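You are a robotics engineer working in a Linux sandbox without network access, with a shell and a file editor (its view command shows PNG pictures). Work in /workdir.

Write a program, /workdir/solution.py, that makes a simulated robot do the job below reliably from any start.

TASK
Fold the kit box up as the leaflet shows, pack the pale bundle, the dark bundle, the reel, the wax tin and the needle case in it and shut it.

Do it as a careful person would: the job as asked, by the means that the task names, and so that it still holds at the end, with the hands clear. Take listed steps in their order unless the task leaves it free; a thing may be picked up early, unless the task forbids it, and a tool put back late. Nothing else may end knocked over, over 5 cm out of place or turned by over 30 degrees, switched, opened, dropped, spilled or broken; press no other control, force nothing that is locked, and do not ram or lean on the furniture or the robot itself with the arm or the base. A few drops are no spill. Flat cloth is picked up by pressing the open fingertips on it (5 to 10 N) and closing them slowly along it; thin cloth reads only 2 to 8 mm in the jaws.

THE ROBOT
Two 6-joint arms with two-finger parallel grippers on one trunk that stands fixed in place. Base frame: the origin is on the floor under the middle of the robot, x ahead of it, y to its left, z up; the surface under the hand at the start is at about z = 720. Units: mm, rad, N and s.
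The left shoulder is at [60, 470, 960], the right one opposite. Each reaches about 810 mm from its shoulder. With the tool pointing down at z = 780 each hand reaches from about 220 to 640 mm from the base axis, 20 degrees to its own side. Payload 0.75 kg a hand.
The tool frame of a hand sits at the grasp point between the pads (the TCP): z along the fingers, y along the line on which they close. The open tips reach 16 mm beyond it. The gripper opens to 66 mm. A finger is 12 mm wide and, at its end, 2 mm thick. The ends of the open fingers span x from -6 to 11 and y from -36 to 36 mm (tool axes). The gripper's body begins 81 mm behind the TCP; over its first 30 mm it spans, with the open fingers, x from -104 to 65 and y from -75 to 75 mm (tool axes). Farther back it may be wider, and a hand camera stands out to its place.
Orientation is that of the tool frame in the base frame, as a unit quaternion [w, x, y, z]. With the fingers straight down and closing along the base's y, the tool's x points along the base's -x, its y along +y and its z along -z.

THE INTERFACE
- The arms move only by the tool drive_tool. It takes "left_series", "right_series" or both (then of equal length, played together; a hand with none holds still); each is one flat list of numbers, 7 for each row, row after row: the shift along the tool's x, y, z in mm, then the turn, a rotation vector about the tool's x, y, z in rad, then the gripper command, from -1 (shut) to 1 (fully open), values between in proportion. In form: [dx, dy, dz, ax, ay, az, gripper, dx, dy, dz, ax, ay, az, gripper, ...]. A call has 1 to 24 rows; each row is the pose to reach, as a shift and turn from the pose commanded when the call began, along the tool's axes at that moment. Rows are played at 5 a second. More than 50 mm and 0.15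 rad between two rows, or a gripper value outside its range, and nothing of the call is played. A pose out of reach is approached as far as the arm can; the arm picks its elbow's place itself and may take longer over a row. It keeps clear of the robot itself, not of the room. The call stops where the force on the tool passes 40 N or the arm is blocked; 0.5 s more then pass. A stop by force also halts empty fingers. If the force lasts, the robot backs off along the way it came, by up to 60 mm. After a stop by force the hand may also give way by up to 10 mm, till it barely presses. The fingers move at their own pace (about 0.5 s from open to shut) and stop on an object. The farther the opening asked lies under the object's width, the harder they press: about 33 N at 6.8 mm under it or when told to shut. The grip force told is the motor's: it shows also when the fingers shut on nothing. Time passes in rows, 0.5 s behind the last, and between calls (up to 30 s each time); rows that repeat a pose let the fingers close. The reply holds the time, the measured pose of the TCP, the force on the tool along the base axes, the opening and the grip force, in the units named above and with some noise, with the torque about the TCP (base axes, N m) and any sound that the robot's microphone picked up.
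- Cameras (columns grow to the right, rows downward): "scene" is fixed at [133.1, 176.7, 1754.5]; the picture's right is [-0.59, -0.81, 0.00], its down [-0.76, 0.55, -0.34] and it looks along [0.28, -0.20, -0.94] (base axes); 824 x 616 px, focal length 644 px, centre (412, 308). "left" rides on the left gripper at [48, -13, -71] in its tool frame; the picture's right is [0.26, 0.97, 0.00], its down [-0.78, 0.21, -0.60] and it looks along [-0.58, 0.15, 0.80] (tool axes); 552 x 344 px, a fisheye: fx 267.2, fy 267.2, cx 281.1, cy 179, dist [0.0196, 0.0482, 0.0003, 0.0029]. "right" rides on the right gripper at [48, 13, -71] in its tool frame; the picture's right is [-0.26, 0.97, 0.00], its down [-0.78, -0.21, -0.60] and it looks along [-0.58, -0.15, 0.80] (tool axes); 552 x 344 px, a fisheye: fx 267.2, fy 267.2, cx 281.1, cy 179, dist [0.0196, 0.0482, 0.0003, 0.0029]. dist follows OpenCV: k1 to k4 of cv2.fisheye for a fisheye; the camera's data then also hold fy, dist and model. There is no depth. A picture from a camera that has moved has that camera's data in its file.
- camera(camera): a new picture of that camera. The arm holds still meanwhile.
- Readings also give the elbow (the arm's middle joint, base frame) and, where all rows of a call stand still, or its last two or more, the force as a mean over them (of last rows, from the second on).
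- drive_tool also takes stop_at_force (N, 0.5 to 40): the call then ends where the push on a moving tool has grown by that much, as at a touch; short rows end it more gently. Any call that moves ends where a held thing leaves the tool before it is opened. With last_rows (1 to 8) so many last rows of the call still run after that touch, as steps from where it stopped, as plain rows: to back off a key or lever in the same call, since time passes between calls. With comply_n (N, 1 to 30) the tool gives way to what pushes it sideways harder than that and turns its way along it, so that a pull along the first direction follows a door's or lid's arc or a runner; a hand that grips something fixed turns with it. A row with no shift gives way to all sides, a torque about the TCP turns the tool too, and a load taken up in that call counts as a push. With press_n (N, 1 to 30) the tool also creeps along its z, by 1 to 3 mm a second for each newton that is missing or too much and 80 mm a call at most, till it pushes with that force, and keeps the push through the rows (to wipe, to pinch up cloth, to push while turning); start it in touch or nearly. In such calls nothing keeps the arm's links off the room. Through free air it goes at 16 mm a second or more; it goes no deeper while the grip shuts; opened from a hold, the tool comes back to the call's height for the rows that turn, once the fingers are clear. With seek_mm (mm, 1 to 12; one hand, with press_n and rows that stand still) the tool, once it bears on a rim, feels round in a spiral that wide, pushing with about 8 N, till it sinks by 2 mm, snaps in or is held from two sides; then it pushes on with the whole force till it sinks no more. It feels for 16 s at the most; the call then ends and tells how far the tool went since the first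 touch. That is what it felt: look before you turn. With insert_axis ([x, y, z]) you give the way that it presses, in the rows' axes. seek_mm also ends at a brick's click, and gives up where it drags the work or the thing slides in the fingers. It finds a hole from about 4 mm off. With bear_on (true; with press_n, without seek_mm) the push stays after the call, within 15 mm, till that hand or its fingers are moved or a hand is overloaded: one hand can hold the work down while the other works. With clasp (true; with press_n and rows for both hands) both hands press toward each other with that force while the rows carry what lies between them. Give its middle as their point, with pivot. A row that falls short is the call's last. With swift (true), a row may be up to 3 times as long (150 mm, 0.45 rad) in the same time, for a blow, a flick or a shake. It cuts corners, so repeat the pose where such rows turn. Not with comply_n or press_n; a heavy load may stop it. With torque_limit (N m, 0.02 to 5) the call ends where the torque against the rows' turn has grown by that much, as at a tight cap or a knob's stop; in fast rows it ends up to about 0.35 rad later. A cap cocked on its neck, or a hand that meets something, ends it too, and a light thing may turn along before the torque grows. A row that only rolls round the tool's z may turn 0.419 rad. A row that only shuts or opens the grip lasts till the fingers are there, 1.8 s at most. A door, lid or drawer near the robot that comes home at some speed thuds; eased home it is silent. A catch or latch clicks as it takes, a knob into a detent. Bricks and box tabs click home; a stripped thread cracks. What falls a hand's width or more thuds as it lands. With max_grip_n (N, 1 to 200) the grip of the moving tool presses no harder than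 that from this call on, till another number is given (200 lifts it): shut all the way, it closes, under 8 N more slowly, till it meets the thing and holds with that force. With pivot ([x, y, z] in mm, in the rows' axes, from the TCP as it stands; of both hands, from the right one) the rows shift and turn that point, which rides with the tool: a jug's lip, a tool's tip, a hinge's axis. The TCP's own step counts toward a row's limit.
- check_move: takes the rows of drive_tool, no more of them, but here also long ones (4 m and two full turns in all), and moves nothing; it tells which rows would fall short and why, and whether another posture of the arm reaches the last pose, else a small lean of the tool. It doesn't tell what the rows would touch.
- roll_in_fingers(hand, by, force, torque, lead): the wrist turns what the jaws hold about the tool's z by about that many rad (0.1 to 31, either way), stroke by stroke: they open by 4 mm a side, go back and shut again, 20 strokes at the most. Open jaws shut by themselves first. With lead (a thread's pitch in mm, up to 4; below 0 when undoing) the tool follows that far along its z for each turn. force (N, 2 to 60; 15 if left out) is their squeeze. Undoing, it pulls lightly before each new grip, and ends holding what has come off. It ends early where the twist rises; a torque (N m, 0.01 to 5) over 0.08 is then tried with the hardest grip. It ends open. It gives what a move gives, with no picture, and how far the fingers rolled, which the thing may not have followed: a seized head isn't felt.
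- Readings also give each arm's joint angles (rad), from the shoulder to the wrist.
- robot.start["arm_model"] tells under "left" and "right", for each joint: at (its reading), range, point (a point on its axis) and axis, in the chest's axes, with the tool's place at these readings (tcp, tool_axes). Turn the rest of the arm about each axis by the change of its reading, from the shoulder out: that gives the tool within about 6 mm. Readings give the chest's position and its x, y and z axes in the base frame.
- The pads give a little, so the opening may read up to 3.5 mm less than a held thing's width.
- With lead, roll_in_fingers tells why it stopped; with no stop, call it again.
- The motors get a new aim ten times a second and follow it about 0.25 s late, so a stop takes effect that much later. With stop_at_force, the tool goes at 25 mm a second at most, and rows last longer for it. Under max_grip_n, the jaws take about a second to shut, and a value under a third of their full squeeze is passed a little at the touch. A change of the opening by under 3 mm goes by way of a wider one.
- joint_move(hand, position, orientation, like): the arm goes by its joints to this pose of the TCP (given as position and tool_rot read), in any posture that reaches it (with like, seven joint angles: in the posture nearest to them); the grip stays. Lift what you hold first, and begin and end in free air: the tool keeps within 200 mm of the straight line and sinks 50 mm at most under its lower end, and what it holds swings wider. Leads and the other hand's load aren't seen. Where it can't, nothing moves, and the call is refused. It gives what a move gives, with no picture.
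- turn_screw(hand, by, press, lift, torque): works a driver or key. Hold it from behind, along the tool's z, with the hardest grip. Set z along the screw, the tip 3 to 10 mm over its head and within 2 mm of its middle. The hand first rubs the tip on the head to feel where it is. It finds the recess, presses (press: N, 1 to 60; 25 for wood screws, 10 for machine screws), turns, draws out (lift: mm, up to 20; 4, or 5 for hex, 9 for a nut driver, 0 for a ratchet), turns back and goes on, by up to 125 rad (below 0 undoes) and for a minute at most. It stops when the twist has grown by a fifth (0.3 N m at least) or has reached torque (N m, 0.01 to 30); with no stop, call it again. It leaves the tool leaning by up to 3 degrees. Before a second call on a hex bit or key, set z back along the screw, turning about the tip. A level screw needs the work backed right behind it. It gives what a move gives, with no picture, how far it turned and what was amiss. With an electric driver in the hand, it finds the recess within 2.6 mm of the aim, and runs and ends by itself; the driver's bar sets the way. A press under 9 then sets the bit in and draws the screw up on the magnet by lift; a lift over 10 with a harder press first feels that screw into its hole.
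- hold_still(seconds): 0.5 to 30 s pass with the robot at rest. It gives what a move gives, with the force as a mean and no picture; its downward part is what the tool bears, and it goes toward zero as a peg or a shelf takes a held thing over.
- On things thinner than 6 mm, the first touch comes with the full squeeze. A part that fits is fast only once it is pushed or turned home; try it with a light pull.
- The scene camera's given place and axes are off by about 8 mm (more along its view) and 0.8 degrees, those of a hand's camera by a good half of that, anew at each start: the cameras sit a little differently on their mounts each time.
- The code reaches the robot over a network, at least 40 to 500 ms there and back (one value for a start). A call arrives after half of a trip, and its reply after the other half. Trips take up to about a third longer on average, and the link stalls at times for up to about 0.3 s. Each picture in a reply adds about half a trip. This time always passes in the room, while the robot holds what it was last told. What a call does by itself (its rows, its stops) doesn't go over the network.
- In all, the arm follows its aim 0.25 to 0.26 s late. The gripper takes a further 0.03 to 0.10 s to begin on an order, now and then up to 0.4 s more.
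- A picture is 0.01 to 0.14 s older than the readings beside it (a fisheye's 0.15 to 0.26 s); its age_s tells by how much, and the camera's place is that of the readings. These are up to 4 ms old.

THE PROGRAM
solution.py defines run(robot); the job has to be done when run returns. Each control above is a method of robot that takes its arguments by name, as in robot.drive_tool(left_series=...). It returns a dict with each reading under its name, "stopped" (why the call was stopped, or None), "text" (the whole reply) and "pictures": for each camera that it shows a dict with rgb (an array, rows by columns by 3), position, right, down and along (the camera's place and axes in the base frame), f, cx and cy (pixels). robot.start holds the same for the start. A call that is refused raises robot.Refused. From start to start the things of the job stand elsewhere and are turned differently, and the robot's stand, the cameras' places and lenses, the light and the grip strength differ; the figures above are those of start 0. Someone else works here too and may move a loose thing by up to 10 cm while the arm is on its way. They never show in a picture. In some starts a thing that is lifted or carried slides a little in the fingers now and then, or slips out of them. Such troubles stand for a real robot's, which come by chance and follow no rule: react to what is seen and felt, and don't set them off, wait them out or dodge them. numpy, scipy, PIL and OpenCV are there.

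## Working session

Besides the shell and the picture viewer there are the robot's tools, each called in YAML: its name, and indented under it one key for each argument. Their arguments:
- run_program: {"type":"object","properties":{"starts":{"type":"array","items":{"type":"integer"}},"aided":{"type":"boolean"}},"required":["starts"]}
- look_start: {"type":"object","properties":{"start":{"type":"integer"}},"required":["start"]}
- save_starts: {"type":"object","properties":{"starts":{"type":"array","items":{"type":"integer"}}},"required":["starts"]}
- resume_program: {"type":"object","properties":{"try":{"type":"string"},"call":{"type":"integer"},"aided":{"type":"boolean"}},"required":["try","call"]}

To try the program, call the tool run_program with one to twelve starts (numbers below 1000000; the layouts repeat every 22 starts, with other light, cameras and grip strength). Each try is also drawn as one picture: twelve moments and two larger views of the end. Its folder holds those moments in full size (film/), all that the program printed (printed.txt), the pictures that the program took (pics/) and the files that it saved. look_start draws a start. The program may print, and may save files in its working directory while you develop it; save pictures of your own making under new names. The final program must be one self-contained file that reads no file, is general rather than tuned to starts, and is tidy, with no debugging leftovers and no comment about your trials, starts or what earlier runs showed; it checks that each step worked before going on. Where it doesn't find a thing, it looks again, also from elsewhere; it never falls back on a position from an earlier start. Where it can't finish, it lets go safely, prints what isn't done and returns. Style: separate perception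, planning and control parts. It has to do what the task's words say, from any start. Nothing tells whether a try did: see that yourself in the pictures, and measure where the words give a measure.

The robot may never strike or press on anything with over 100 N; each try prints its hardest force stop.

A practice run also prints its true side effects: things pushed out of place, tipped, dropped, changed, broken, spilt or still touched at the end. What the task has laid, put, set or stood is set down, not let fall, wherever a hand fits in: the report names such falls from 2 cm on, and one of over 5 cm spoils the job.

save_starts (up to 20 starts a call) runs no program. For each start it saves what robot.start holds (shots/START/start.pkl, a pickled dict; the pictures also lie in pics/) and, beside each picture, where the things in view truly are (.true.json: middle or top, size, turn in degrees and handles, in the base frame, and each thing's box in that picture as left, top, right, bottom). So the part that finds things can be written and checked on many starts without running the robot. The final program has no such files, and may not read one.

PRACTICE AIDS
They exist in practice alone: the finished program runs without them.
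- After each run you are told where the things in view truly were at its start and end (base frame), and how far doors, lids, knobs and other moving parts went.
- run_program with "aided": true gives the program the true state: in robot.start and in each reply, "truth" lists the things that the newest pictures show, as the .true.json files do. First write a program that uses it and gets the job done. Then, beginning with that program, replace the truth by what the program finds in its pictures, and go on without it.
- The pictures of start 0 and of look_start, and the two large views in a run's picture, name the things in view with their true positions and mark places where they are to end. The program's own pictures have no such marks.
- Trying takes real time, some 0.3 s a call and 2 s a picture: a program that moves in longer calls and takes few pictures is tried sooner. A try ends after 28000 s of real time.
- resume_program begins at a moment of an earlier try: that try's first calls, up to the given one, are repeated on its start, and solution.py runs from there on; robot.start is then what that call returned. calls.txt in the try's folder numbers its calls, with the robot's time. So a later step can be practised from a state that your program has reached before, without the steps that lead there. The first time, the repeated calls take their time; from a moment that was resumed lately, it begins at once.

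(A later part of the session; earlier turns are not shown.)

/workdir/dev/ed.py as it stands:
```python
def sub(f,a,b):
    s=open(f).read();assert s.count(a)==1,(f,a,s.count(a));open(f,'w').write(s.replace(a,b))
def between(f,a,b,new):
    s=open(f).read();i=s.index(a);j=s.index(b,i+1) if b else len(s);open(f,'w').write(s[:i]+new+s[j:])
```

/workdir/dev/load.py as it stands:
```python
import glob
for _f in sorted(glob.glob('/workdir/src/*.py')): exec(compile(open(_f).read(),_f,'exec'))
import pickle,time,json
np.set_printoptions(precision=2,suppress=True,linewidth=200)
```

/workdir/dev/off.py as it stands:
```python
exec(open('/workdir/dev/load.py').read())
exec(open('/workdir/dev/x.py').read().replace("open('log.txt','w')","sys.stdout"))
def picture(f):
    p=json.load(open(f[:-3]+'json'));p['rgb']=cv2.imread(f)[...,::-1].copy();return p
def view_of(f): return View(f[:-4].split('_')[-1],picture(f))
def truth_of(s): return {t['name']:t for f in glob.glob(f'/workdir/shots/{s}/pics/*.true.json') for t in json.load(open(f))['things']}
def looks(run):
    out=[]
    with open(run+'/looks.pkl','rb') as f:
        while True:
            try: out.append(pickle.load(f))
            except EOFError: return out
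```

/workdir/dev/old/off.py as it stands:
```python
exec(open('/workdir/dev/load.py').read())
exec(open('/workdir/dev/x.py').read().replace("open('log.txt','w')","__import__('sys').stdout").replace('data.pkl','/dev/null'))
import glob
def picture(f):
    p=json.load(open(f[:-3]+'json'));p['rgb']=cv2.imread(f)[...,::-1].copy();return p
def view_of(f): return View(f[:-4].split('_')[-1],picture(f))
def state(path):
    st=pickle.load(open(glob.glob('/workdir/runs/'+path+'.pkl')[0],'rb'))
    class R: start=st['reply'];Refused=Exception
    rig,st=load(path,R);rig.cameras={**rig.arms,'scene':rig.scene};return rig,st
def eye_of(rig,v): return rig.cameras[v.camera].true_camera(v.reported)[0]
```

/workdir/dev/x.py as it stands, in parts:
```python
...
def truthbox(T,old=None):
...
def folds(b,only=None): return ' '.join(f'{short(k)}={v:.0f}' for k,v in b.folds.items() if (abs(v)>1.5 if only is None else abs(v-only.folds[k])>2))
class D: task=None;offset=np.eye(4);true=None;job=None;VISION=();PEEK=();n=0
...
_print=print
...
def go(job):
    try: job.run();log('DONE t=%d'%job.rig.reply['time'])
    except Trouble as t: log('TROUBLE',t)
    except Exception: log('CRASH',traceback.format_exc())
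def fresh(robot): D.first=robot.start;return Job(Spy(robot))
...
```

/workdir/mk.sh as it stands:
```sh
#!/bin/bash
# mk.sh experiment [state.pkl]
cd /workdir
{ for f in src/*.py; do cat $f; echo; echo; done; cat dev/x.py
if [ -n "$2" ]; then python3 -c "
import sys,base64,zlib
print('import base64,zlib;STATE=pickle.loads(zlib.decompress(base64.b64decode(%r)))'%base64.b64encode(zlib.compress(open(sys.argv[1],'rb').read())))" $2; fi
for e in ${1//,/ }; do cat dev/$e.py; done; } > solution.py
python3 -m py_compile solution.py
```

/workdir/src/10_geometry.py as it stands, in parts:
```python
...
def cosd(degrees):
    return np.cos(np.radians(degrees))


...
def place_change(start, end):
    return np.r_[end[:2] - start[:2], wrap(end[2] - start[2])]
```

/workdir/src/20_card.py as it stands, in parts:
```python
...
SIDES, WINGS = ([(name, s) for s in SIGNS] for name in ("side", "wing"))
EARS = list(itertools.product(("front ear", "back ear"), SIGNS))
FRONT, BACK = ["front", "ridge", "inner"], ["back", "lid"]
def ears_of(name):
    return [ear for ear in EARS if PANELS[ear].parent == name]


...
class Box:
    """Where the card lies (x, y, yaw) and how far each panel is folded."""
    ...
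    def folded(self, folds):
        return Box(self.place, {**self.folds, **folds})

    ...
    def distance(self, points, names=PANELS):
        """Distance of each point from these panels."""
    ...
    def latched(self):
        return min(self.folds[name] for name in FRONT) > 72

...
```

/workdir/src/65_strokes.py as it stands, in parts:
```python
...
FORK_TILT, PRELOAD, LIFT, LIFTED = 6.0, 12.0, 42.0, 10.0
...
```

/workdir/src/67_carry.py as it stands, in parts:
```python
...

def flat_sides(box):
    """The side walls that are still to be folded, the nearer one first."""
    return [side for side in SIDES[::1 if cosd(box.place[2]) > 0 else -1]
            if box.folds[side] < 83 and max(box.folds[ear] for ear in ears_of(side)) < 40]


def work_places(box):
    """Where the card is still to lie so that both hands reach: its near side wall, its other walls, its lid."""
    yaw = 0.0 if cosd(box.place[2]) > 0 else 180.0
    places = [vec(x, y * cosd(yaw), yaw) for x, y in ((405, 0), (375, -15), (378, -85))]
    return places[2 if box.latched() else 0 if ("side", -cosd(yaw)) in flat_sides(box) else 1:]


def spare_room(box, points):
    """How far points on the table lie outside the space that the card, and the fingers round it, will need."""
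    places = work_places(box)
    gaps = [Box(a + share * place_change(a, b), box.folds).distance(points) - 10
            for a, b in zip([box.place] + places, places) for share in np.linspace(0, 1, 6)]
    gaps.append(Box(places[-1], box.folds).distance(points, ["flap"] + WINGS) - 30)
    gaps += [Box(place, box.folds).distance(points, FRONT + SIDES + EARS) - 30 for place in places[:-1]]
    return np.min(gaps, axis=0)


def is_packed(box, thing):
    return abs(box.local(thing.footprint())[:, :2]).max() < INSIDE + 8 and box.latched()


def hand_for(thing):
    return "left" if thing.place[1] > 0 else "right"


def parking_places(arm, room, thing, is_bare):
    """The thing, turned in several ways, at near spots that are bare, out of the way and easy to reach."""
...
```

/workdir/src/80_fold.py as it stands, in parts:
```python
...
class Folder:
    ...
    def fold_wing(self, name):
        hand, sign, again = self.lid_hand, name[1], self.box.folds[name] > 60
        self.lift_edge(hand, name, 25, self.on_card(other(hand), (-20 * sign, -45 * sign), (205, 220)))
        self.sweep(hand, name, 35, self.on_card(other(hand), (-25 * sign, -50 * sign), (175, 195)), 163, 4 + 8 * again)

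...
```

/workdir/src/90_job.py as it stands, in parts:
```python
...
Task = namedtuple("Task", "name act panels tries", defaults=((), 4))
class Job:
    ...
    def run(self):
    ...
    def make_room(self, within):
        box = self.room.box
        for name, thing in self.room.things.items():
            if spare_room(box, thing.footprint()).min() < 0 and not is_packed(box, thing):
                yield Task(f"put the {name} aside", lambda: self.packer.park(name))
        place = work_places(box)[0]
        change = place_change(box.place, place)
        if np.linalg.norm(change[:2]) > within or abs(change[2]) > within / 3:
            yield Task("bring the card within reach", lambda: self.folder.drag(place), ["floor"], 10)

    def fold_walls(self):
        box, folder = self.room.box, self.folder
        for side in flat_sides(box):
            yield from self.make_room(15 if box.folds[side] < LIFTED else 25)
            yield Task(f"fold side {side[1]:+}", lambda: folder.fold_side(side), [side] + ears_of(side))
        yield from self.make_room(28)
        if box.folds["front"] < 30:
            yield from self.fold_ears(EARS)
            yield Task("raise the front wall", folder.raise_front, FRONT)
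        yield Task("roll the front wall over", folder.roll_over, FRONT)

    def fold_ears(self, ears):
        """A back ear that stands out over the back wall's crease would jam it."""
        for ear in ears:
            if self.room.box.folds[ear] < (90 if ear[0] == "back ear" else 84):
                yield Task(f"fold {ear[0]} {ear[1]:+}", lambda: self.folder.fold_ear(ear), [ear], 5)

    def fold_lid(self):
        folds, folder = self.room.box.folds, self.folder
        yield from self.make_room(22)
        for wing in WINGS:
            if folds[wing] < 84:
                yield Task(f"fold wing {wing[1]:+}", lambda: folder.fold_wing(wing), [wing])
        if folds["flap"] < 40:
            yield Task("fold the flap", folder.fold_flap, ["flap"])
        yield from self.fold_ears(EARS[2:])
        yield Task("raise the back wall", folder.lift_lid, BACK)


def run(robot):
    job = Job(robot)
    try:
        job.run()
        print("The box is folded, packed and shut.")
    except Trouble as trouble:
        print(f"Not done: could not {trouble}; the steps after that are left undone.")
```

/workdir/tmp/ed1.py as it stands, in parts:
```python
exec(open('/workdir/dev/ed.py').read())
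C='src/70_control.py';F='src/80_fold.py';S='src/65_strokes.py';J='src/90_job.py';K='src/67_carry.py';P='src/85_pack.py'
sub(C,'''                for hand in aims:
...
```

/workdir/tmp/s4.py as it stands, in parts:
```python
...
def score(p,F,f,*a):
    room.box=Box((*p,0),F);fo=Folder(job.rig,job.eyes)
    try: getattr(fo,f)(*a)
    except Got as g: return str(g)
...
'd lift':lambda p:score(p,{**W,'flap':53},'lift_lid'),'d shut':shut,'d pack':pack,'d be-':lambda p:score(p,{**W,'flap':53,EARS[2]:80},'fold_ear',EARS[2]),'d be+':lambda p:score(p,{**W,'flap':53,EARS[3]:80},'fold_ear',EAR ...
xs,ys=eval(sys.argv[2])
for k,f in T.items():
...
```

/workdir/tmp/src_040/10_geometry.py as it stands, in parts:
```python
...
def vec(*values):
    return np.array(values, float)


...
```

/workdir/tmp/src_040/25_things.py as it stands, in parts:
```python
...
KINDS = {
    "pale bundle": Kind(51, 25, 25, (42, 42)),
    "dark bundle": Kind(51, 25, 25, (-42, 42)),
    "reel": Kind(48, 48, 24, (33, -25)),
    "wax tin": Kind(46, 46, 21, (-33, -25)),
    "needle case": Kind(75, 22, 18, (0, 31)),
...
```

```bash
cd /workdir; python3 - <<'EOF'
s=open('tmp/s4.py').read()
s=s.replace("xs,ys=eval","""T.update({'e near catch':lambda p:score(p,{('side',1):89,EARS[1]:-20,EARS[3]:-20},'fold_side',('side',-1)),'e near sweep':lambda p:score(p,{('side',-1):17,('side',1):89,EARS[1]:-20,EARS[3]:-20},'fold_side',('side',-1)),
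'f far catch':lambda p:score(p,{},'fold_side',('side',1)),'f far sweep':lambda p:score(p,{('side',1):17},'fold_side',('side',1))})
xs,ys=eval""")
open('tmp/s4.py','w').write(s)
EOF
(python3 tmp/s4.py e '(395,410),(-15,10)' > tmp/sb.txt 2>&1 ) & python3 tmp/s4.py f '(360,375,390),(-30,-55)' > tmp/sc.txt 2>&1; wait; cat tmp/sb.txt tmp/sc.txt; python3 - <<'EOF'
exec(open('/workdir/dev/off.py').read())
for s in range(22):
    T=truth_of(s);b=truthbox(T);_print(s,b.place,[tuple(int(v) for v in T[n]['centre'][:2]) for n in KINDS if n in T])
EOF
```

```text
e near catch (395, 410)
  y -15  19/ 20/ 16 |  25/ 19/ 16
  y  10  23/ 16/ 21 |  31/ 21/ 14
e near sweep (395, 410)
  y -15  25/ 26/ 23 |  35/ 22/ 26
  y  10  28/ 30/ 23 |  28/ 28/ 27
f far catch (360, 375, 390)
  y -30  25/ 25/ 40 |  20/ 25/ 39 |  15/ 28/ 35
  y -55  30/ 23/ 39 |  26/ 26/ 35 |  21/ 28/ 36
f far sweep (360, 375, 390)
  y -30  27/ 34/ 39 |  22/ 34/ 39 |  17/ 41/ 34
  y -55  32/ 35/ 37 |  28/ 34/ 41 |  22/ 35/ 43
0 [362.4  -8.  -28.5] [(351, 385), (626, 314), (516, -279), (421, -280), (273, -283)]
1 [450.9  11.8  11.2] [(573, 304), (318, 384), (598, -308), (469, -248), (255, -249)]
2 [466.2   5.2  13.7] [(586, 388), (398, 317), (643, -360), (414, -312), (548, -272)]
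3 [433.2 -82.8  21.8] [(619, 282), (509, 382), (548, -314), (424, -406), (599, -400)]
4 [ 475.6 -141.9   18. ] [(536, 361), (561, 293), (427, -455), (617, -456), (324, -326)]
5 [475.2 -52.2  24.5] [(389, 328), (582, 304), (395, -303), (578, -300), (624, -420)]
6 [445.6  14.1  -1.2] [(539, 468), (367, 518), (308, -202), (625, -162), (397, -245)]
7 [446.8 -68.6   4.9] [(726, 309), (612, 300), (710, -340), (363, -347), (579, -380)]
8 [409.1  27.8  28.2] [(406, 515), (456, 402), (312, -204), (556, -225), (424, -249)]
9 [ 353.1 -118.2   -9.1] [(599, 337), (566, 121), (579, -467), (577, -384), (416, -492)]
10 [454.5  -9.8  22.3] [(590, 184), (572, 327), (695, -396), (375, -395), (537, -303)]
11 [ 383.6 -204.2   14.9] [(672, 260), (674, 152), (601, -469), (552, -379), (485, -468)]
12 [458.8 -45.7  -6.8] [(339, 330), (512, 343), (617, -240), (440, -348), (711, -336)]
13 [479.4 -29.1  11. ] [(573, 300), (463, 393), (625, -388), (649, -262), (340, -301)]
14 [382.1  18.7 -12.3] [(553, 502), (305, 445), (526, -275), (336, -232), (420, -246)]
15 [422.7 -22.  -12. ] [(467, 399), (532, 443), (463, -301), (310, -220), (333, -311)]
16 [ 453.8 -114.6   16.9] [(310, 391), (574, 374), (307, -324), (498, -309), (385, -348)]
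17 [417.2 -19.3 146.7] [(469, 228), (461, 298), (475, -337), (694, -339), (584, -345)]
18 [465.3 -99.9  -2.8] [(586, 299), (437, 289), (645, -357), (450, -421), (368, -326)]
19 [ 459.8 -165.2   14.6] [(346, 221), (506, 198), (749, -333), (444, -417), (310, -334)]
20 [ 423.8 -121.2   25.9] [(628, 285), (485, 248), (401, -381), (292, -435), (386, -477)]
21 [377.  -31.7 -32.6] [(453, 420), (671, 232), (603, -393), (327, -293), (267, -392)]
```

```bash
cd /workdir; cat > tmp/ed2.py <<'EOF'
exec(open('/workdir/dev/ed.py').read())
F='src/80_fold.py';J='src/90_job.py';K='src/67_carry.py'
between(K,'def flat_sides','def is_packed','''def flat_sides(box):
    """The side walls that are still to be folded, the farther one first."""
    return [side for side in SIDES[::-1 if cosd(box.place[2]) > 0 else 1]
            if box.folds[side] < 83 and max(box.folds[ear] for ear in ears_of(side)) < 40]


def flat_lid_parts(box):
    return [name for name, least in zip(WINGS + ["flap"], (84, 84, 40)) if box.folds[name] < least]


def work_places(box):
    """Where the card is still to lie for both hands to reach: its far side wall, its other walls, its lid, its inside."""
    facing = 1 if cosd(box.place[2]) > 0 else -1
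    places = [vec(x, y * facing, 90 - 90 * facing) for x, y in ((375, -45), (403, 0), (392, -140), (380, -40))]
    if box.latched():
        return places[2 if flat_lid_parts(box) else 3:]
    return places[0 if ("side", facing) in flat_sides(box) else 1:]


def spare_room(box, points):
    """How far points on the table lie outside the space that the card, and the fingers round it, will need."""
    places = work_places(box)
    walled = box.folded({**dict.fromkeys(SIDES + EARS + FRONT, 90)})
    shapes = [box] * (len(places) - 2) + [walled] * min(len(places), 2)
    gaps = [Box(a + share * place_change(a, b), shape.folds).distance(points) - 10
            for a, b, shape in zip([box.place] + places, places, shapes) for share in np.linspace(0, 1, 6)]
    for place, lifted in zip(places[-2::-1], (["flap"] + WINGS, FRONT + SIDES + EARS, SIDES + EARS)):
        gaps.append(Box(place, box.folds).distance(points, lifted) - 30)
    return np.min(gaps, axis=0)


''')
between(J,'    def fold_lid(self):','def run(robot)','''    def fold_lid(self):
        box, folder = self.room.box, self.folder
        if box.folds["back"] < 8:
            yield from self.make_room(22)
        for name in flat_lid_parts(box):
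            if name == "flap":
                yield Task("fold the flap", folder.fold_flap, [name])
            yield Task(f"fold wing {name[1]:+}", lambda: folder.fold_wing(name), [name])
        yield from self.fold_ears(EARS[2:])
        yield Task("raise the back wall", folder.lift_lid, BACK)


''')
sub(J,'''        yield from self.make_room(28)
        if box.folds["front"] < 30:
''','''        if box.folds["front"] < 30:
            yield from self.make_room(20)
''')
sub(J,"yield from self.make_room(15 if box.folds[side] < LIFTED else 25)","yield from self.make_room(15 if box.folds[side] < LIFTED else 20)")
sub(J,'["floor"], 10)','["floor"], 12)')
sub(K,"box.folded({**dict.fromkeys(SIDES + EARS + FRONT, 90)})","box.folded(dict.fromkeys(SIDES + EARS + FRONT, 90))")
EOF
python3 tmp/ed2.py; (python3 dev/dry.py 0 -v -w > tmp/d0.txt 2>&1 &  python3 dev/dry.py 17 -v > tmp/d17.txt 2>&1; wait); grep -v 'thing\|glance\|look at\|  low' tmp/d0.txt | cut -c1-190; grep low tmp/d0.txt | head -20;  grep -v 'thing\|glance\|look at\|Style' tmp/d17.txt | cut -c1-190
```

```text
--- layout 0
find the flat card         {'ml': (0.58, 4), 'hands': 99, 'rooml': 199, 'mr': (0.6, 4), 'roomr': 199} t=5 cpu 0 
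find the pale bundle       {'ml': (0.42, 4), 'hands': 504, 'rooml': 199, 'trav': 209, 'mr': (0.51, 4), 'roomr': 157} t=24 cpu 1 
    team 50/51 gap 158 cpu 2
bring the card within reach {'mr': (0.4, 1), 'hands': 157, 'roomr': 63, 'trav': 70, 'ml': (0.23, 4), 'rooml': 63} t=52 cpu 2 
    team 23/24 gap 65 cpu 2
    right Style(lean=30, flip=-1) holder lean 30.0 [-15.    0.    4.8]
    team 25/35 gap 72 cpu 6
    right Style(lean=25, flip=1) holder lean 30.0 [-45.   45.    3.2]
fold side +1               {'ml': (0.22, 4), 'hands': 65, 'rooml': 22, 'trav': 55, 'mr': (0.18, 1), 'roomr': 25} t=150 cpu 9 
    team 46/53 gap 104 cpu 2
bring the card within reach {'mr': (0.19, 1), 'hands': 104, 'roomr': 59, 'trav': 70, 'ml': (0.45, 4), 'rooml': 63} t=191 cpu 2 
    team 26/21 gap 46 cpu 3
    right Style(lean=-20, flip=-1) holder lean 37.0 [25.  10.   3.4]
    team 31/27 gap 53 cpu 9
    right Style(lean=-15, flip=-1) holder lean 30.0 [20.  45.   4.3]
fold side -1               {'ml': (0.23, 1), 'hands': 45, 'rooml': 13, 'trav': 52, 'mr': (0.21, 4), 'roomr': 28} t=275 cpu 13 
    team 29/32 gap 58 cpu 2
    right Style(lean=40, flip=1) holder lean 25.0 [-82.5  23.7  32.2]
fold front ear -1          {'ml': (0.24, 4), 'hands': 58, 'rooml': 51, 'trav': 50, 'mr': (0.26, 4), 'roomr': 26} t=332 cpu 3 
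    team 32/26 gap 61 cpu 1
    right Style(lean=-35, flip=-1) holder lean 35.0 [82.6 24.1 32.9]
fold front ear +1          {'ml': (0.2, 1), 'hands': 61, 'rooml': 38, 'trav': 50, 'mr': (0.25, 1), 'roomr': 38} t=389 cpu 1 
    team 28/28 gap 57 cpu 2
    left Style(lean=-40, flip=-1) holder lean 25.0 [-82.5 -23.7  32.2]
fold back ear -1           {'mr': (0.24, 4), 'hands': 57, 'roomr': 58, 'trav': 50, 'ml': (0.25, 4), 'rooml': 26} t=448 cpu 3 
    team 30/21 gap 60 cpu 1
    left Style(lean=40, flip=-1) holder lean 30.0 [ 82.6 -23.9  32.6]
fold back ear +1           {'mr': (0.19, 1), 'hands': 60, 'roomr': 51, 'trav': 50, 'ml': (0.25, 1), 'rooml': 34} t=506 cpu 1 
    team 43/20 gap 48 cpu 6
    right Style(lean=-5, flip=1) holder lean 22.0 [-0.  25.   4.1]
raise the front wall       {'ml': (0.31, 1), 'hands': 48, 'rooml': 29, 'trav': 36, 'mr': (0.34, 5), 'roomr': 29} t=580 cpu 7 
    team 25/14 gap 52 cpu 4
    right Style(lean=-5, flip=1) holder lean 30.0 [-0.  60.   3.2]
roll the front wall over   {'ml': (0.34, 4), 'hands': 52, 'rooml': 27, 'trav': 31, 'mr': (0.3, 1), 'roomr': 18} t=640 cpu 4 
seat the tabs              {'mr': (0.49, 1), 'hands': 273, 'roomr': 68, 'trav': 69} t=674 cpu 0 
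    team 29/53 gap 102 cpu 2
bring the card within reach {'mr': (0.19, 4), 'hands': 99, 'roomr': 11, 'trav': 58, 'ml': (0.33, 1), 'rooml': 58} t=718 cpu 2 
    team 19/14 gap 45 cpu 7
    left Style(lean=15, flip=-1) holder lean 37.0 [ 45.  205.    5.1]
    team 27/24 gap 47 cpu 7
    left Style(lean=10, flip=1) holder lean 30.0 [ 50.  175.    4.8]
fold wing -1               {'mr': (0.14, 1), 'hands': 44, 'roomr': 12, 'trav': 55, 'ml': (0.14, 4), 'rooml': 31} t=808 cpu 14 
    team 26/22 gap 57 cpu 6
    left Style(lean=-30, flip=-1) holder lean 30.0 [-20.  220.    4.3]
    team 31/28 gap 63 cpu 5
    left Style(lean=-25, flip=-1) holder lean 22.0 [-25.  175.    4.1]
fold wing +1               {'mr': (0.2, 1), 'hands': 56, 'roomr': 21, 'trav': 57, 'ml': (0.23, 1), 'rooml': 23} t=899 cpu 12 
    team 36/28 gap 60 cpu 4
    left Style(lean=25, flip=1) holder lean 22.0 [ -0.  160.    3.7]
    team 35/24 gap 64 cpu 4
    left Style(lean=25, flip=1) holder lean 22.0 [  0.  160.    4.1]
fold the flap              {'mr': (0.27, 1), 'hands': 59, 'roomr': 20, 'trav': 56, 'ml': (0.28, 1), 'rooml': 35} t=999 cpu 8 
    team 42/46 gap 94 cpu 2
bring the card within reach {'mr': (0.29, 1), 'hands': 94, 'roomr': 34, 'trav': 62, 'ml': (0.25, 4), 'rooml': 48} t=1055 cpu 3 
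    team 37/39 gap 77 cpu 4
    left Style(lean=-5, flip=1) holder lean 12.0 [-0.  -0.   3.3]
raise the back wall        {'mr': (0.35, 1), 'hands': 77, 'roomr': 37, 'trav': 61, 'ml': (0.26, 4), 'rooml': 9} t=1109 cpu 5 
    left ease -1 lean 15 width 25 [351. 385. 148.] -> [418.   2. 270.]
pack the pale bundle       {'ml': (0.2, 1), 'hands': 305, 'rooml': 12, 'trav': 46} t=1151 cpu 3 
    left ease 2 lean 15 width 25 [626. 314. 237.] -> [342.   2.  90.]
pack the dark bundle       {'ml': (0.07, 1), 'hands': 238, 'rooml': 13, 'trav': 40} t=1179 cpu 2 
    right ease 11 lean 0 width 48 [ 516. -279.  140.] -> [413. -69. 315.]
pack the reel              {'mr': (0.25, 1), 'hands': 281, 'roomr': 38, 'trav': 60} t=1206 cpu 6 
    right ease 15 lean 0 width 46 [ 421. -280.   20.] -> [347. -69. 405.]
pack the wax tin           {'mr': (0.36, 1), 'hands': 288, 'roomr': 38, 'trav': 63} t=1228 cpu 7 
    right ease 1 lean 0 width 22 [ 273. -283. -152.] -> [380. -13. 270.]
pack the needle case       {'mr': (0.15, 1), 'hands': 208, 'roomr': 34, 'trav': 69} t=1252 cpu 1 
shut the lid               {'mr': (0.34, 1), 'hands': 77, 'roomr': 21, 'trav': 45, 'ml': (0.36, 1), 'rooml': -30} t=1312 cpu 2 BAD
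DONE t=0
t=1326
   low left ['move', 'shut_lid', 'attempt'] 43 -5.0 [-64.  114.8 221.8]
   low left ['move', 'shut_lid', 'attempt'] 43 -16.0 [-64.  108.3 212.2]
   low left ['move', 'shut_lid', 'attempt'] 50 -14.0 [ -0.  111.1 231.7]
   low left ['move', 'shut_lid', 'attempt'] 50 -22.0 [ -0.  105.6 226.1]
   low left ['move', 'shut_lid', 'attempt'] 50 -29.0 [ -0.  100.1 220.4]
   low left ['move', 'shut_lid', 'attempt'] 50 -29.0 [ -0.   95.9 215.6]
   low left ['move', 'shut_lid', 'attempt'] 51 -28.0 [ -0.   99.7 222.2]
   low left ['_tuck_flap', 'shut_lid', 'attempt'] 51 -28.0 [ -0.   99.7 222.2]
   low left ['_tuck_flap', 'shut_lid', 'attempt'] 51 -28.0 [ -0.   99.7 222.2]
   low left ['_tuck_flap', 'shut_lid', 'attempt'] 51 -28.0 [ -0.   99.7 222.2]
   low left ['_tuck_flap', 'shut_lid', 'attempt'] 51 -28.0 [ -0.   99.7 222.2]
   low left ['_tuck_flap', 'shut_lid', 'attempt'] 51 -28.0 [ -0.   99.7 222.2]
   low left ['_tuck_flap', 'shut_lid', 'attempt'] 51 -28.0 [ -0.   99.7 222.2]
   low left ['_tuck_flap', 'shut_lid', 'attempt'] 51 -28.0 [ -0.   99.7 222.2]
   low left ['_tuck_flap', 'shut_lid', 'attempt'] 51 -28.0 [ -0.   99.7 222.2]
   low left ['_tuck_flap', 'shut_lid', 'attempt'] 51 -28.0 [ -0.   99.7 222.2]
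   low left ['_tuck_flap', 'shut_lid', 'attempt'] 51 -28.0 [ -0.   99.7 222.2]
   low left ['move', '_tuck_flap', 'shut_lid'] 51 -30.0 [ -0.   96.5 216.2]
   low left ['move', '_tuck_flap', 'shut_lid'] 51 -23.0 [ -0.   93.8 210.1]
   low left ['move', 'shut_lid', 'attempt'] 52 -23.0 [ -0.  105.4 224.7]
--- layout 17
find the flat card         {'ml': (0.44, 4), 'hands': 118, 'rooml': 199, 'mr': (0.65, 4), 'roomr': 199} t=5 cpu 0 
find the pale bundle       {'ml': (0.31, 4), 'hands': 504, 'rooml': 126, 'trav': 207, 'mr': (0.51, 4), 'roomr': 179} t=35 cpu 1 
    left ease 41 lean 0 width 51 [469. 228.  16.] -> [388. 296.  90.]
put the pale bundle aside  {'ml': (0.41, 1), 'hands': 444, 'rooml': 64, 'trav': 59} t=55 cpu 2 
    right ease 45 lean 15 width 48 [ 475. -337.  120.] -> [ 382. -398.    0.]
put the reel aside         {'mr': (0.51, 1), 'hands': 503, 'roomr': 62, 'trav': 58} t=80 cpu 2 
    team 36/42 gap 123 cpu 1
bring the card within reach {'ml': (0.25, 4), 'hands': 123, 'rooml': 45, 'trav': 70, 'mr': (0.3, 4), 'roomr': 58} t=107 cpu 2 
    team 23/24 gap 65 cpu 2
    team 25/35 gap 72 cpu 6
fold side -1               {'mr': (0.22, 4), 'hands': 65, 'roomr': 22, 'trav': 55, 'ml': (0.19, 1), 'rooml': 25} t=205 cpu 9 
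    team 46/53 gap 104 cpu 2
bring the card within reach {'ml': (0.19, 1), 'hands': 104, 'rooml': 59, 'trav': 70, 'mr': (0.45, 4), 'roomr': 63} t=246 cpu 2 
    team 26/21 gap 46 cpu 3
    team 31/27 gap 53 cpu 9
fold side +1               {'mr': (0.23, 1), 'hands': 45, 'roomr': 13, 'trav': 52, 'ml': (0.21, 4), 'rooml': 28} t=333 cpu 13 
    team 32/26 gap 61 cpu 1
fold front ear -1          {'mr': (0.2, 1), 'hands': 61, 'roomr': 38, 'trav': 50, 'ml': (0.25, 1), 'rooml': 38} t=389 cpu 1 
    team 29/32 gap 58 cpu 2
fold front ear +1          {'mr': (0.24, 4), 'hands': 58, 'roomr': 51, 'trav': 50, 'ml': (0.26, 4), 'rooml': 26} t=448 cpu 3 
    team 25/21 gap 61 cpu 1
fold back ear -1           {'ml': (0.21, 1), 'hands': 61, 'rooml': 32, 'trav': 50, 'mr': (0.25, 1), 'roomr': 23} t=508 cpu 1 
    team 28/28 gap 57 cpu 2
fold back ear +1           {'ml': (0.24, 4), 'hands': 57, 'rooml': 58, 'trav': 50, 'mr': (0.25, 4), 'roomr': 26} t=568 cpu 3 
    team 43/20 gap 48 cpu 6
raise the front wall       {'mr': (0.31, 1), 'hands': 48, 'roomr': 29, 'trav': 36, 'ml': (0.34, 5), 'rooml': 29} t=639 cpu 7 
    team 25/14 gap 52 cpu 4
roll the front wall over   {'mr': (0.34, 4), 'hands': 52, 'roomr': 27, 'trav': 31, 'ml': (0.3, 1), 'rooml': 18} t=696 cpu 4 
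seat the tabs              {'ml': (0.49, 1), 'hands': 273, 'rooml': 68, 'trav': 69} t=731 cpu 0 
    team 29/53 gap 102 cpu 2
bring the card within reach {'ml': (0.19, 4), 'hands': 99, 'rooml': 11, 'trav': 58, 'mr': (0.33, 1), 'roomr': 58} t=774 cpu 2 
    team 29/31 gap 74 cpu 5
    team 32/34 gap 73 cpu 5
fold wing -1               {'ml': (0.25, 1), 'hands': 73, 'rooml': 29, 'trav': 57, 'mr': (0.22, 1), 'roomr': 35} t=863 cpu 12 
    team 19/12 gap 45 cpu 7
    team 27/22 gap 47 cpu 7
fold wing +1               {'ml': (0.14, 1), 'hands': 44, 'rooml': 12, 'trav': 40, 'mr': (0.14, 4), 'roomr': 31} t=952 cpu 14 
    team 36/28 gap 60 cpu 3
    team 35/24 gap 64 cpu 4
fold the flap              {'ml': (0.27, 1), 'hands': 59, 'rooml': 20, 'trav': 56, 'mr': (0.28, 1), 'roomr': 35} t=1050 cpu 8 
    team 42/46 gap 94 cpu 2
bring the card within reach {'ml': (0.29, 1), 'hands': 94, 'rooml': 34, 'trav': 62, 'mr': (0.25, 4), 'roomr': 48} t=1104 cpu 3 
    team 37/39 gap 77 cpu 4
raise the back wall        {'ml': (0.35, 1), 'hands': 77, 'rooml': 37, 'trav': 61, 'mr': (0.26, 4), 'roomr': 9} t=1158 cpu 5 
    left ease 8 lean 0 width 25 [388. 296.  90.] -> [418.  82. 450.]
pack the pale bundle       {'ml': (0.26, 1), 'hands': 279, 'rooml': 38, 'trav': 59} t=1194 cpu 2 
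    left ease 12 lean 0 width 25 [461. 298. 226.] -> [342.  82. 450.]
pack the dark bundle       {'ml': (0.4, 1), 'hands': 273, 'rooml': 38, 'trav': 62} t=1219 cpu 4 
    right ease 6 lean 15 width 48 [ 382. -398.   80.] -> [413.  19. 585.]
pack the reel              {'mr': (0.17, 1), 'hands': 243, 'roomr': 14, 'trav': 48} t=1248 cpu 3 
    right ease -1 lean 25 width 46 [ 694. -339.   20.] -> [343.  15. 360.]
pack the wax tin           {'mr': (0.11, 1), 'hands': 229, 'roomr': 10, 'trav': 47} t=1276 cpu 4 
    right ease 33 lean 15 width 22 [ 584. -345.  -53.] -> [ 424. -446.  120.]
    right ease -4 lean 25 width 22 [ 424. -446.  120.] -> [380.  71. 450.]
pack the needle case       {'mr': (0.14, 1), 'hands': 198, 'roomr': 12, 'trav': 51} t=1337 cpu 3 
shut the lid               {'ml': (0.34, 1), 'hands': 77, 'rooml': 21, 'trav': 45, 'mr': (0.36, 1), 'roomr': -30} t=1397 cpu 2 BAD
DONE t=0
t=1411
```

```bash
cd /workdir; cat > dev/e20.py <<'EOF'
def run(robot):
    D.PEEK=('roll_over','shut_lid','_tuck_flap','lift_lid')
    go(fresh(robot))
EOF
./mk.sh e20
```

```text
(no output)
```

run_program:
  starts: [133,135,136,137,140,141,142,144,146,149,150,152]
  aided: true

```text
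start 133: the program ran to its end; ended at 1710 s after 960 calls; force stops 0; side effects: none; picture: runs/043_start133/film.png
truly, at the start (base frame, mm): kit box middle [451.0, 12.0, 721.0], turned 11.0 degrees; pale bundle middle [573.0, 304.0, 732.0], turned 118.0 degrees; kit box inside top [451.0, 13.0, 723.0], turned 11.0 degrees; dark bundle middle [318.0, 384.0, 732.0], turned -92.0 degrees; reel middle [598.0, -308.0, 732.0], turned -92.0 degrees; wax tin middle [469.0, -248.0, 730.0], turned 159.0 degrees; needle case middle [255.0, -249.0, 729.0], turned 124.0 degrees; kit box left front ear middle [368.0, -119.0, 721.0], turned to -0.0 degrees (shut 90.0, open 0.0); kit box inner wall middle [484.0, -155.0, 721.0], turned to -0.0 degrees (shut 90.0, open 0.0); kit box wall top middle [478.0, -127.0, 721.0], turned to -0.0 degrees (shut 90.0, open 0.0); kit box front wall middle [473.0, -98.0, 721.0], turned to -0.0 degrees (shut 90.0, open 0.0); kit box left side middle [346.0, -9.0, 721.0], turned to -0.0 degrees (shut 90.0, open 0.0); kit box left lid wing middle [313.0, 211.0, 721.0], turned to 0.0 degrees (shut 90.0, open 0.0); kit box left back ear middle [324.0, 101.0, 721.0], turned to 0.0 degrees (shut 90.0, open 0.0); kit box lid middle [408.0, 227.0, 721.0], turned to 0.0 degrees (shut 90.0, open 0.0); kit box back wall middle [429.0, 122.0, 721.0], turned to -0.0 degrees (shut 90.0, open 0.0)
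truly, at the end (base frame, mm): kit box middle [380.0, -140.0, 722.0], turned -4.0 degrees; pale bundle middle [573.0, 304.0, 732.0], turned 118.0 degrees; kit box inside top [380.0, -139.0, 723.0], turned -4.0 degrees; dark bundle middle [318.0, 384.0, 732.0], turned -92.0 degrees; reel middle [598.0, -308.0, 732.0], turned -92.0 degrees; wax tin middle [481.0, -281.0, 730.0], turned 169.0 degrees; needle case middle [270.0, -298.0, 729.0], turned -151.0 degrees; kit box wall top middle [373.0, -224.0, 773.0], turned to 89.3 degrees (shut 90.0, open 0.0); kit box front wall middle [373.0, -227.0, 747.0], turned to 89.4 degrees (shut 90.0, open 0.0); kit box inner wall middle [374.0, -220.0, 747.0], turned to 89.9 degrees (shut 90.0, open 0.0); kit box right front ear middle [426.0, -228.0, 747.0], turned to 89.6 degrees (shut 90.0, open 0.0); pale slat middle [413.0, -556.0, 748.0], turned -90.0 degrees; kit box lid flap middle [405.0, 180.0, 722.0], turned to 0.2 degrees (shut 90.0, open 0.0); pale slat middle [413.0, -608.0, 748.0], turned -89.0 degrees; kit box left side middle [298.0, -134.0, 747.0], turned to 89.5 degrees (shut 90.0, open 0.0); kit box right side middle [461.0, -147.0, 747.0], turned to 89.2 degrees (shut 90.0, open 0.0)
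truly, parts that move: kit box left front ear turns from 90 (shut) to 0 (open) degrees: -0 at the start, -30.7 to 167.3 on the way, 89.6 at the end; kit box inner wall turns from 90 (shut) to 0 (open) degrees: -0 at the start, -0.3 to 108.7 on the way, 89.9 at the end; kit box wall top turns from 90 (shut) to 0 (open) degrees: -0 at the start, -0.4 to 97.2 on the way, 89.3 at the end; kit box front wall turns from 90 (shut) to 0 (open) degrees: -0 at the start, -0 to 90.5 on the way, 89.4 at the end; kit box left side turns from 90 (shut) to 0 (open) degrees: -0 at the start, -0 to 147.5 on the way, 89.5 at the end; kit box left lid wing turns from 90 (shut) to 0 (open) degrees: 0 at the start, 0 to 1.3 on the way, 0.1 at the end; kit box left back ear turns from 90 (shut) to 0 (open) degrees: 0 at the start, -30.7 to 172 on the way, 97.1 at the end; kit box lid turns from 90 (shut) to 0 (open) degrees: 0 at the start, -0.3 to 0.1 on the way, 0 at the end
Setback (fold wing -1): the card's edge did not come up
Setback (fold wing -1): the card's edge did not come up
Setback (fold wing -1): the card's edge did not come up
Setback (fold wing -1): the card's edge did not come up

start 135: the program ran to its end; ended at 2400 s after 1200 calls; force stops 0; side effects: none; picture: runs/043_start135/film.png
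truly, at the start (base frame, mm): kit box middle [433.0, -83.0, 721.0], turned 22.0 degrees; pale bundle middle [619.0, 282.0, 732.0], turned 9.0 degrees; kit box inside top [433.0, -81.0, 723.0], turned 22.0 degrees; dark bundle middle [509.0, 382.0, 732.0], turned 40.0 degrees; reel middle [548.0, -314.0, 732.0], turned -133.0 degrees; wax tin middle [424.0, -406.0, 730.0], turned 172.0 degrees; needle case middle [599.0, -400.0, 729.0], turned -158.0 degrees; kit box inner wall middle [496.0, -240.0, 721.0], turned to -0.0 degrees (shut 90.0, open 0.0); kit box wall top middle [486.0, -214.0, 721.0], turned to -0.0 degrees (shut 90.0, open 0.0); kit box left front ear middle [376.0, -227.0, 721.0], turned to -0.0 degrees (shut 90.0, open 0.0); kit box front wall middle [475.0, -187.0, 721.0], turned to -0.0 degrees (shut 90.0, open 0.0); pale slat middle [463.0, -606.0, 748.0], turned -90.0 degrees; kit box lid middle [352.0, 121.0, 721.0], turned to 0.0 degrees (shut 90.0, open 0.0); kit box right front ear middle [574.0, -148.0, 721.0], turned to -0.0 degrees (shut 90.0, open 0.0); kit box left lid wing middle [261.0, 88.0, 721.0], turned to 0.0 degrees (shut 90.0, open 0.0); kit box back wall middle [391.0, 21.0, 721.0], turned to -0.0 degrees (shut 90.0, open 0.0)
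truly, at the end (base frame, mm): kit box middle [384.0, -52.0, 721.0], turned -1.0 degrees; kit box inside top [384.0, -50.0, 723.0], turned -1.0 degrees; kit box wall top middle [383.0, -136.0, 772.0], turned to 90.7 degrees (shut 90.0, open 0.0); kit box front wall middle [383.0, -139.0, 747.0], turned to 89.4 degrees (shut 90.0, open 0.0); kit box inner wall middle [383.0, -132.0, 747.0], turned to 88.5 degrees (shut 90.0, open 0.0); pale slat middle [463.0, -606.0, 748.0], turned -90.0 degrees; pale slat middle [463.0, -658.0, 748.0], turned -89.0 degrees; kit box lid middle [384.0, -45.0, 769.0], turned to 94.6 degrees (shut 90.0, open 0.0); kit box left side middle [302.0, -51.0, 747.0], turned to 89.8 degrees (shut 90.0, open 0.0); kit box left lid wing middle [309.0, -47.0, 749.0], turned to 95.1 degrees (shut 90.0, open 0.0); kit box back wall middle [385.0, 36.0, 747.0], turned to 87.7 degrees (shut 90.0, open 0.0); pale slat middle [463.0, -710.0, 748.0], turned -92.0 degrees; kit box right side middle [466.0, -53.0, 747.0], turned to 89.6 degrees (shut 90.0, open 0.0); dark slat middle [635.0, -606.0, 748.0], turned -88.0 degrees
truly, parts that move: kit box inner wall turns from 90 (shut) to 0 (open) degrees: -0 at the start, -0.3 to 108.7 on the way, 88.5 at the end; kit box wall top turns from 90 (shut) to 0 (open) degrees: -0 at the start, -0.4 to 97.5 on the way, 90.7 at the end; kit box left front ear turns from 90 (shut) to 0 (open) degrees: -0 at the start, -44.5 to 166.2 on the way, 89.6 at the end; kit box front wall turns from 90 (shut) to 0 (open) degrees: -0 at the start, -0 to 90.5 on the way, 89.4 at the end; kit box lid turns from 90 (shut) to 0 (open) degrees: 0 at the start, -1.3 to 94.6 on the way, 94.6 at the end; kit box right front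 ear turns from 90 (shut) to 0 (open) degrees: -0 at the start, -27.9 to 164.9 on the way, 89.6 at the end; kit box left lid wing turns from 90 (shut) to 0 (open) degrees: 0 at the start, 0 to 162.7 on the way, 95.1 at the end; kit box back wall turns from 90 (shut) to 0 (open) degrees: -0 at the start, -0.2 to 90.8 on the way, 87.7 at the end
Setback (fold wing -1): the card's edge did not come up
Setback (pack the pale bundle): the pale bundle is not in the jaws

start 136: the program ran to its end; ended at 253 s after 139 calls; force stops 0; side effects: none; picture: runs/043_start136/film.png
truly, at the start (base frame, mm): kit box middle [475.0, -142.0, 721.0], turned 18.0 degrees; pale bundle middle [536.0, 361.0, 732.0], turned 136.0 degrees; kit box inside top [475.0, -140.0, 723.0], turned 18.0 degrees; dark bundle middle [561.0, 293.0, 732.0], turned -104.0 degrees; reel middle [427.0, -455.0, 732.0], turned 63.0 degrees; wax tin middle [617.0, -456.0, 730.0], turned -81.0 degrees; needle case middle [324.0, -326.0, 729.0], turned 21.0 degrees; kit box left lid wing middle [314.0, 40.0, 721.0], turned to 0.0 degrees (shut 90.0, open 0.0); kit box lid middle [408.0, 67.0, 721.0], turned to 0.0 degrees (shut 90.0, open 0.0); kit box lid flap middle [376.0, 164.0, 721.0], turned to 0.0 degrees (shut 90.0, open 0.0); kit box left back ear middle [339.0, -69.0, 721.0], turned to 0.0 degrees (shut 90.0, open 0.0); kit box back wall middle [441.0, -35.0, 721.0], turned to -0.0 degrees (shut 90.0, open 0.0); kit box right lid wing middle [499.0, 100.0, 721.0], turned to 0.0 degrees (shut 90.0, open 0.0); kit box left front ear middle [409.0, -282.0, 721.0], turned to -0.0 degrees (shut 90.0, open 0.0); kit box right back ear middle [543.0, -3.0, 721.0], turned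 to 0.0 degrees (shut 90.0, open 0.0); kit box inner wall middle [528.0, -303.0, 721.0], turned to -0.0 degrees (shut 90.0, open 0.0)
truly, at the end (base frame, mm): kit box middle [475.0, -142.0, 721.0], turned 18.0 degrees; pale bundle middle [536.0, 361.0, 732.0], turned 136.0 degrees; kit box inside top [475.0, -140.0, 723.0], turned 18.0 degrees; dark bundle middle [561.0, 293.0, 732.0], turned -104.0 degrees; reel middle [427.0, -455.0, 732.0], turned 63.0 degrees; wax tin middle [617.0, -456.0, 730.0], turned -81.0 degrees; needle case middle [324.0, -326.0, 729.0], turned 21.0 degrees; kit box left front ear middle [409.0, -282.0, 721.0], turned to -0.0 degrees (shut 90.0, open 0.0); gift tray middle [450.0, 535.0, 734.0], turned -90.0 degrees; kit box left side middle [374.0, -175.0, 721.0], turned to -0.0 degrees (shut 90.0, open 0.0); kit box inner wall middle [528.0, -303.0, 721.0], turned to -0.0 degrees (shut 90.0, open 0.0); kit box wall top middle [519.0, -276.0, 721.0], turned to -0.0 degrees (shut 90.0, open 0.0); kit box front wall middle [510.0, -249.0, 721.0], turned to -0.0 degrees (shut 90.0, open 0.0); kit box lid flap middle [376.0, 164.0, 721.0], turned to 0.0 degrees (shut 90.0, open 0.0); pale slat middle [463.0, -656.0, 748.0], turned -90.0 degrees; kit box left back ear middle [339.0, -69.0, 721.0], turned to 0.0 degrees (shut 90.0, open 0.0)
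truly, parts that move: kit box left lid wing turns from 90 (shut) to 0 (open) degrees: 0 at the start, 0 to 0 on the way, 0 at the end; kit box lid turns from 90 (shut) to 0 (open) degrees: 0 at the start, 0 to 0 on the way, 0 at the end; kit box lid flap turns from 90 (shut) to 0 (open) degrees: 0 at the start, 0 to 0 on the way, 0 at the end; kit box left back ear turns from 90 (shut) to 0 (open) degrees: 0 at the start, 0 to 0 on the way, 0 at the end; kit box back wall turns from 90 (shut) to 0 (open) degrees: -0 at the start, -0 to -0 on the way, -0 at the end; kit box right lid wing turns from 90 (shut) to 0 (open) degrees: 0 at the start, 0 to 0 on the way, 0 at the end; kit box left front ear turns from 90 (shut) to 0 (open) degrees: -0 at the start, -0 to -0 on the way, -0 at the end; kit box right back ear turns from 90 (shut) to 0 (open) degrees: 0 at the start, 0 to 0 on the way, 0 at the end
Setback (find the flat card): a move was cut short: out of reach
Setback (find the flat card): a move was cut short: out of reach
Setback (find the flat card): a move was cut short: out of reach

start 137: the program ran to its end; ended at 2613 s after 1277 calls; force stops 1, the hardest at 40 N; side effects: none; picture: runs/043_start137/film.png
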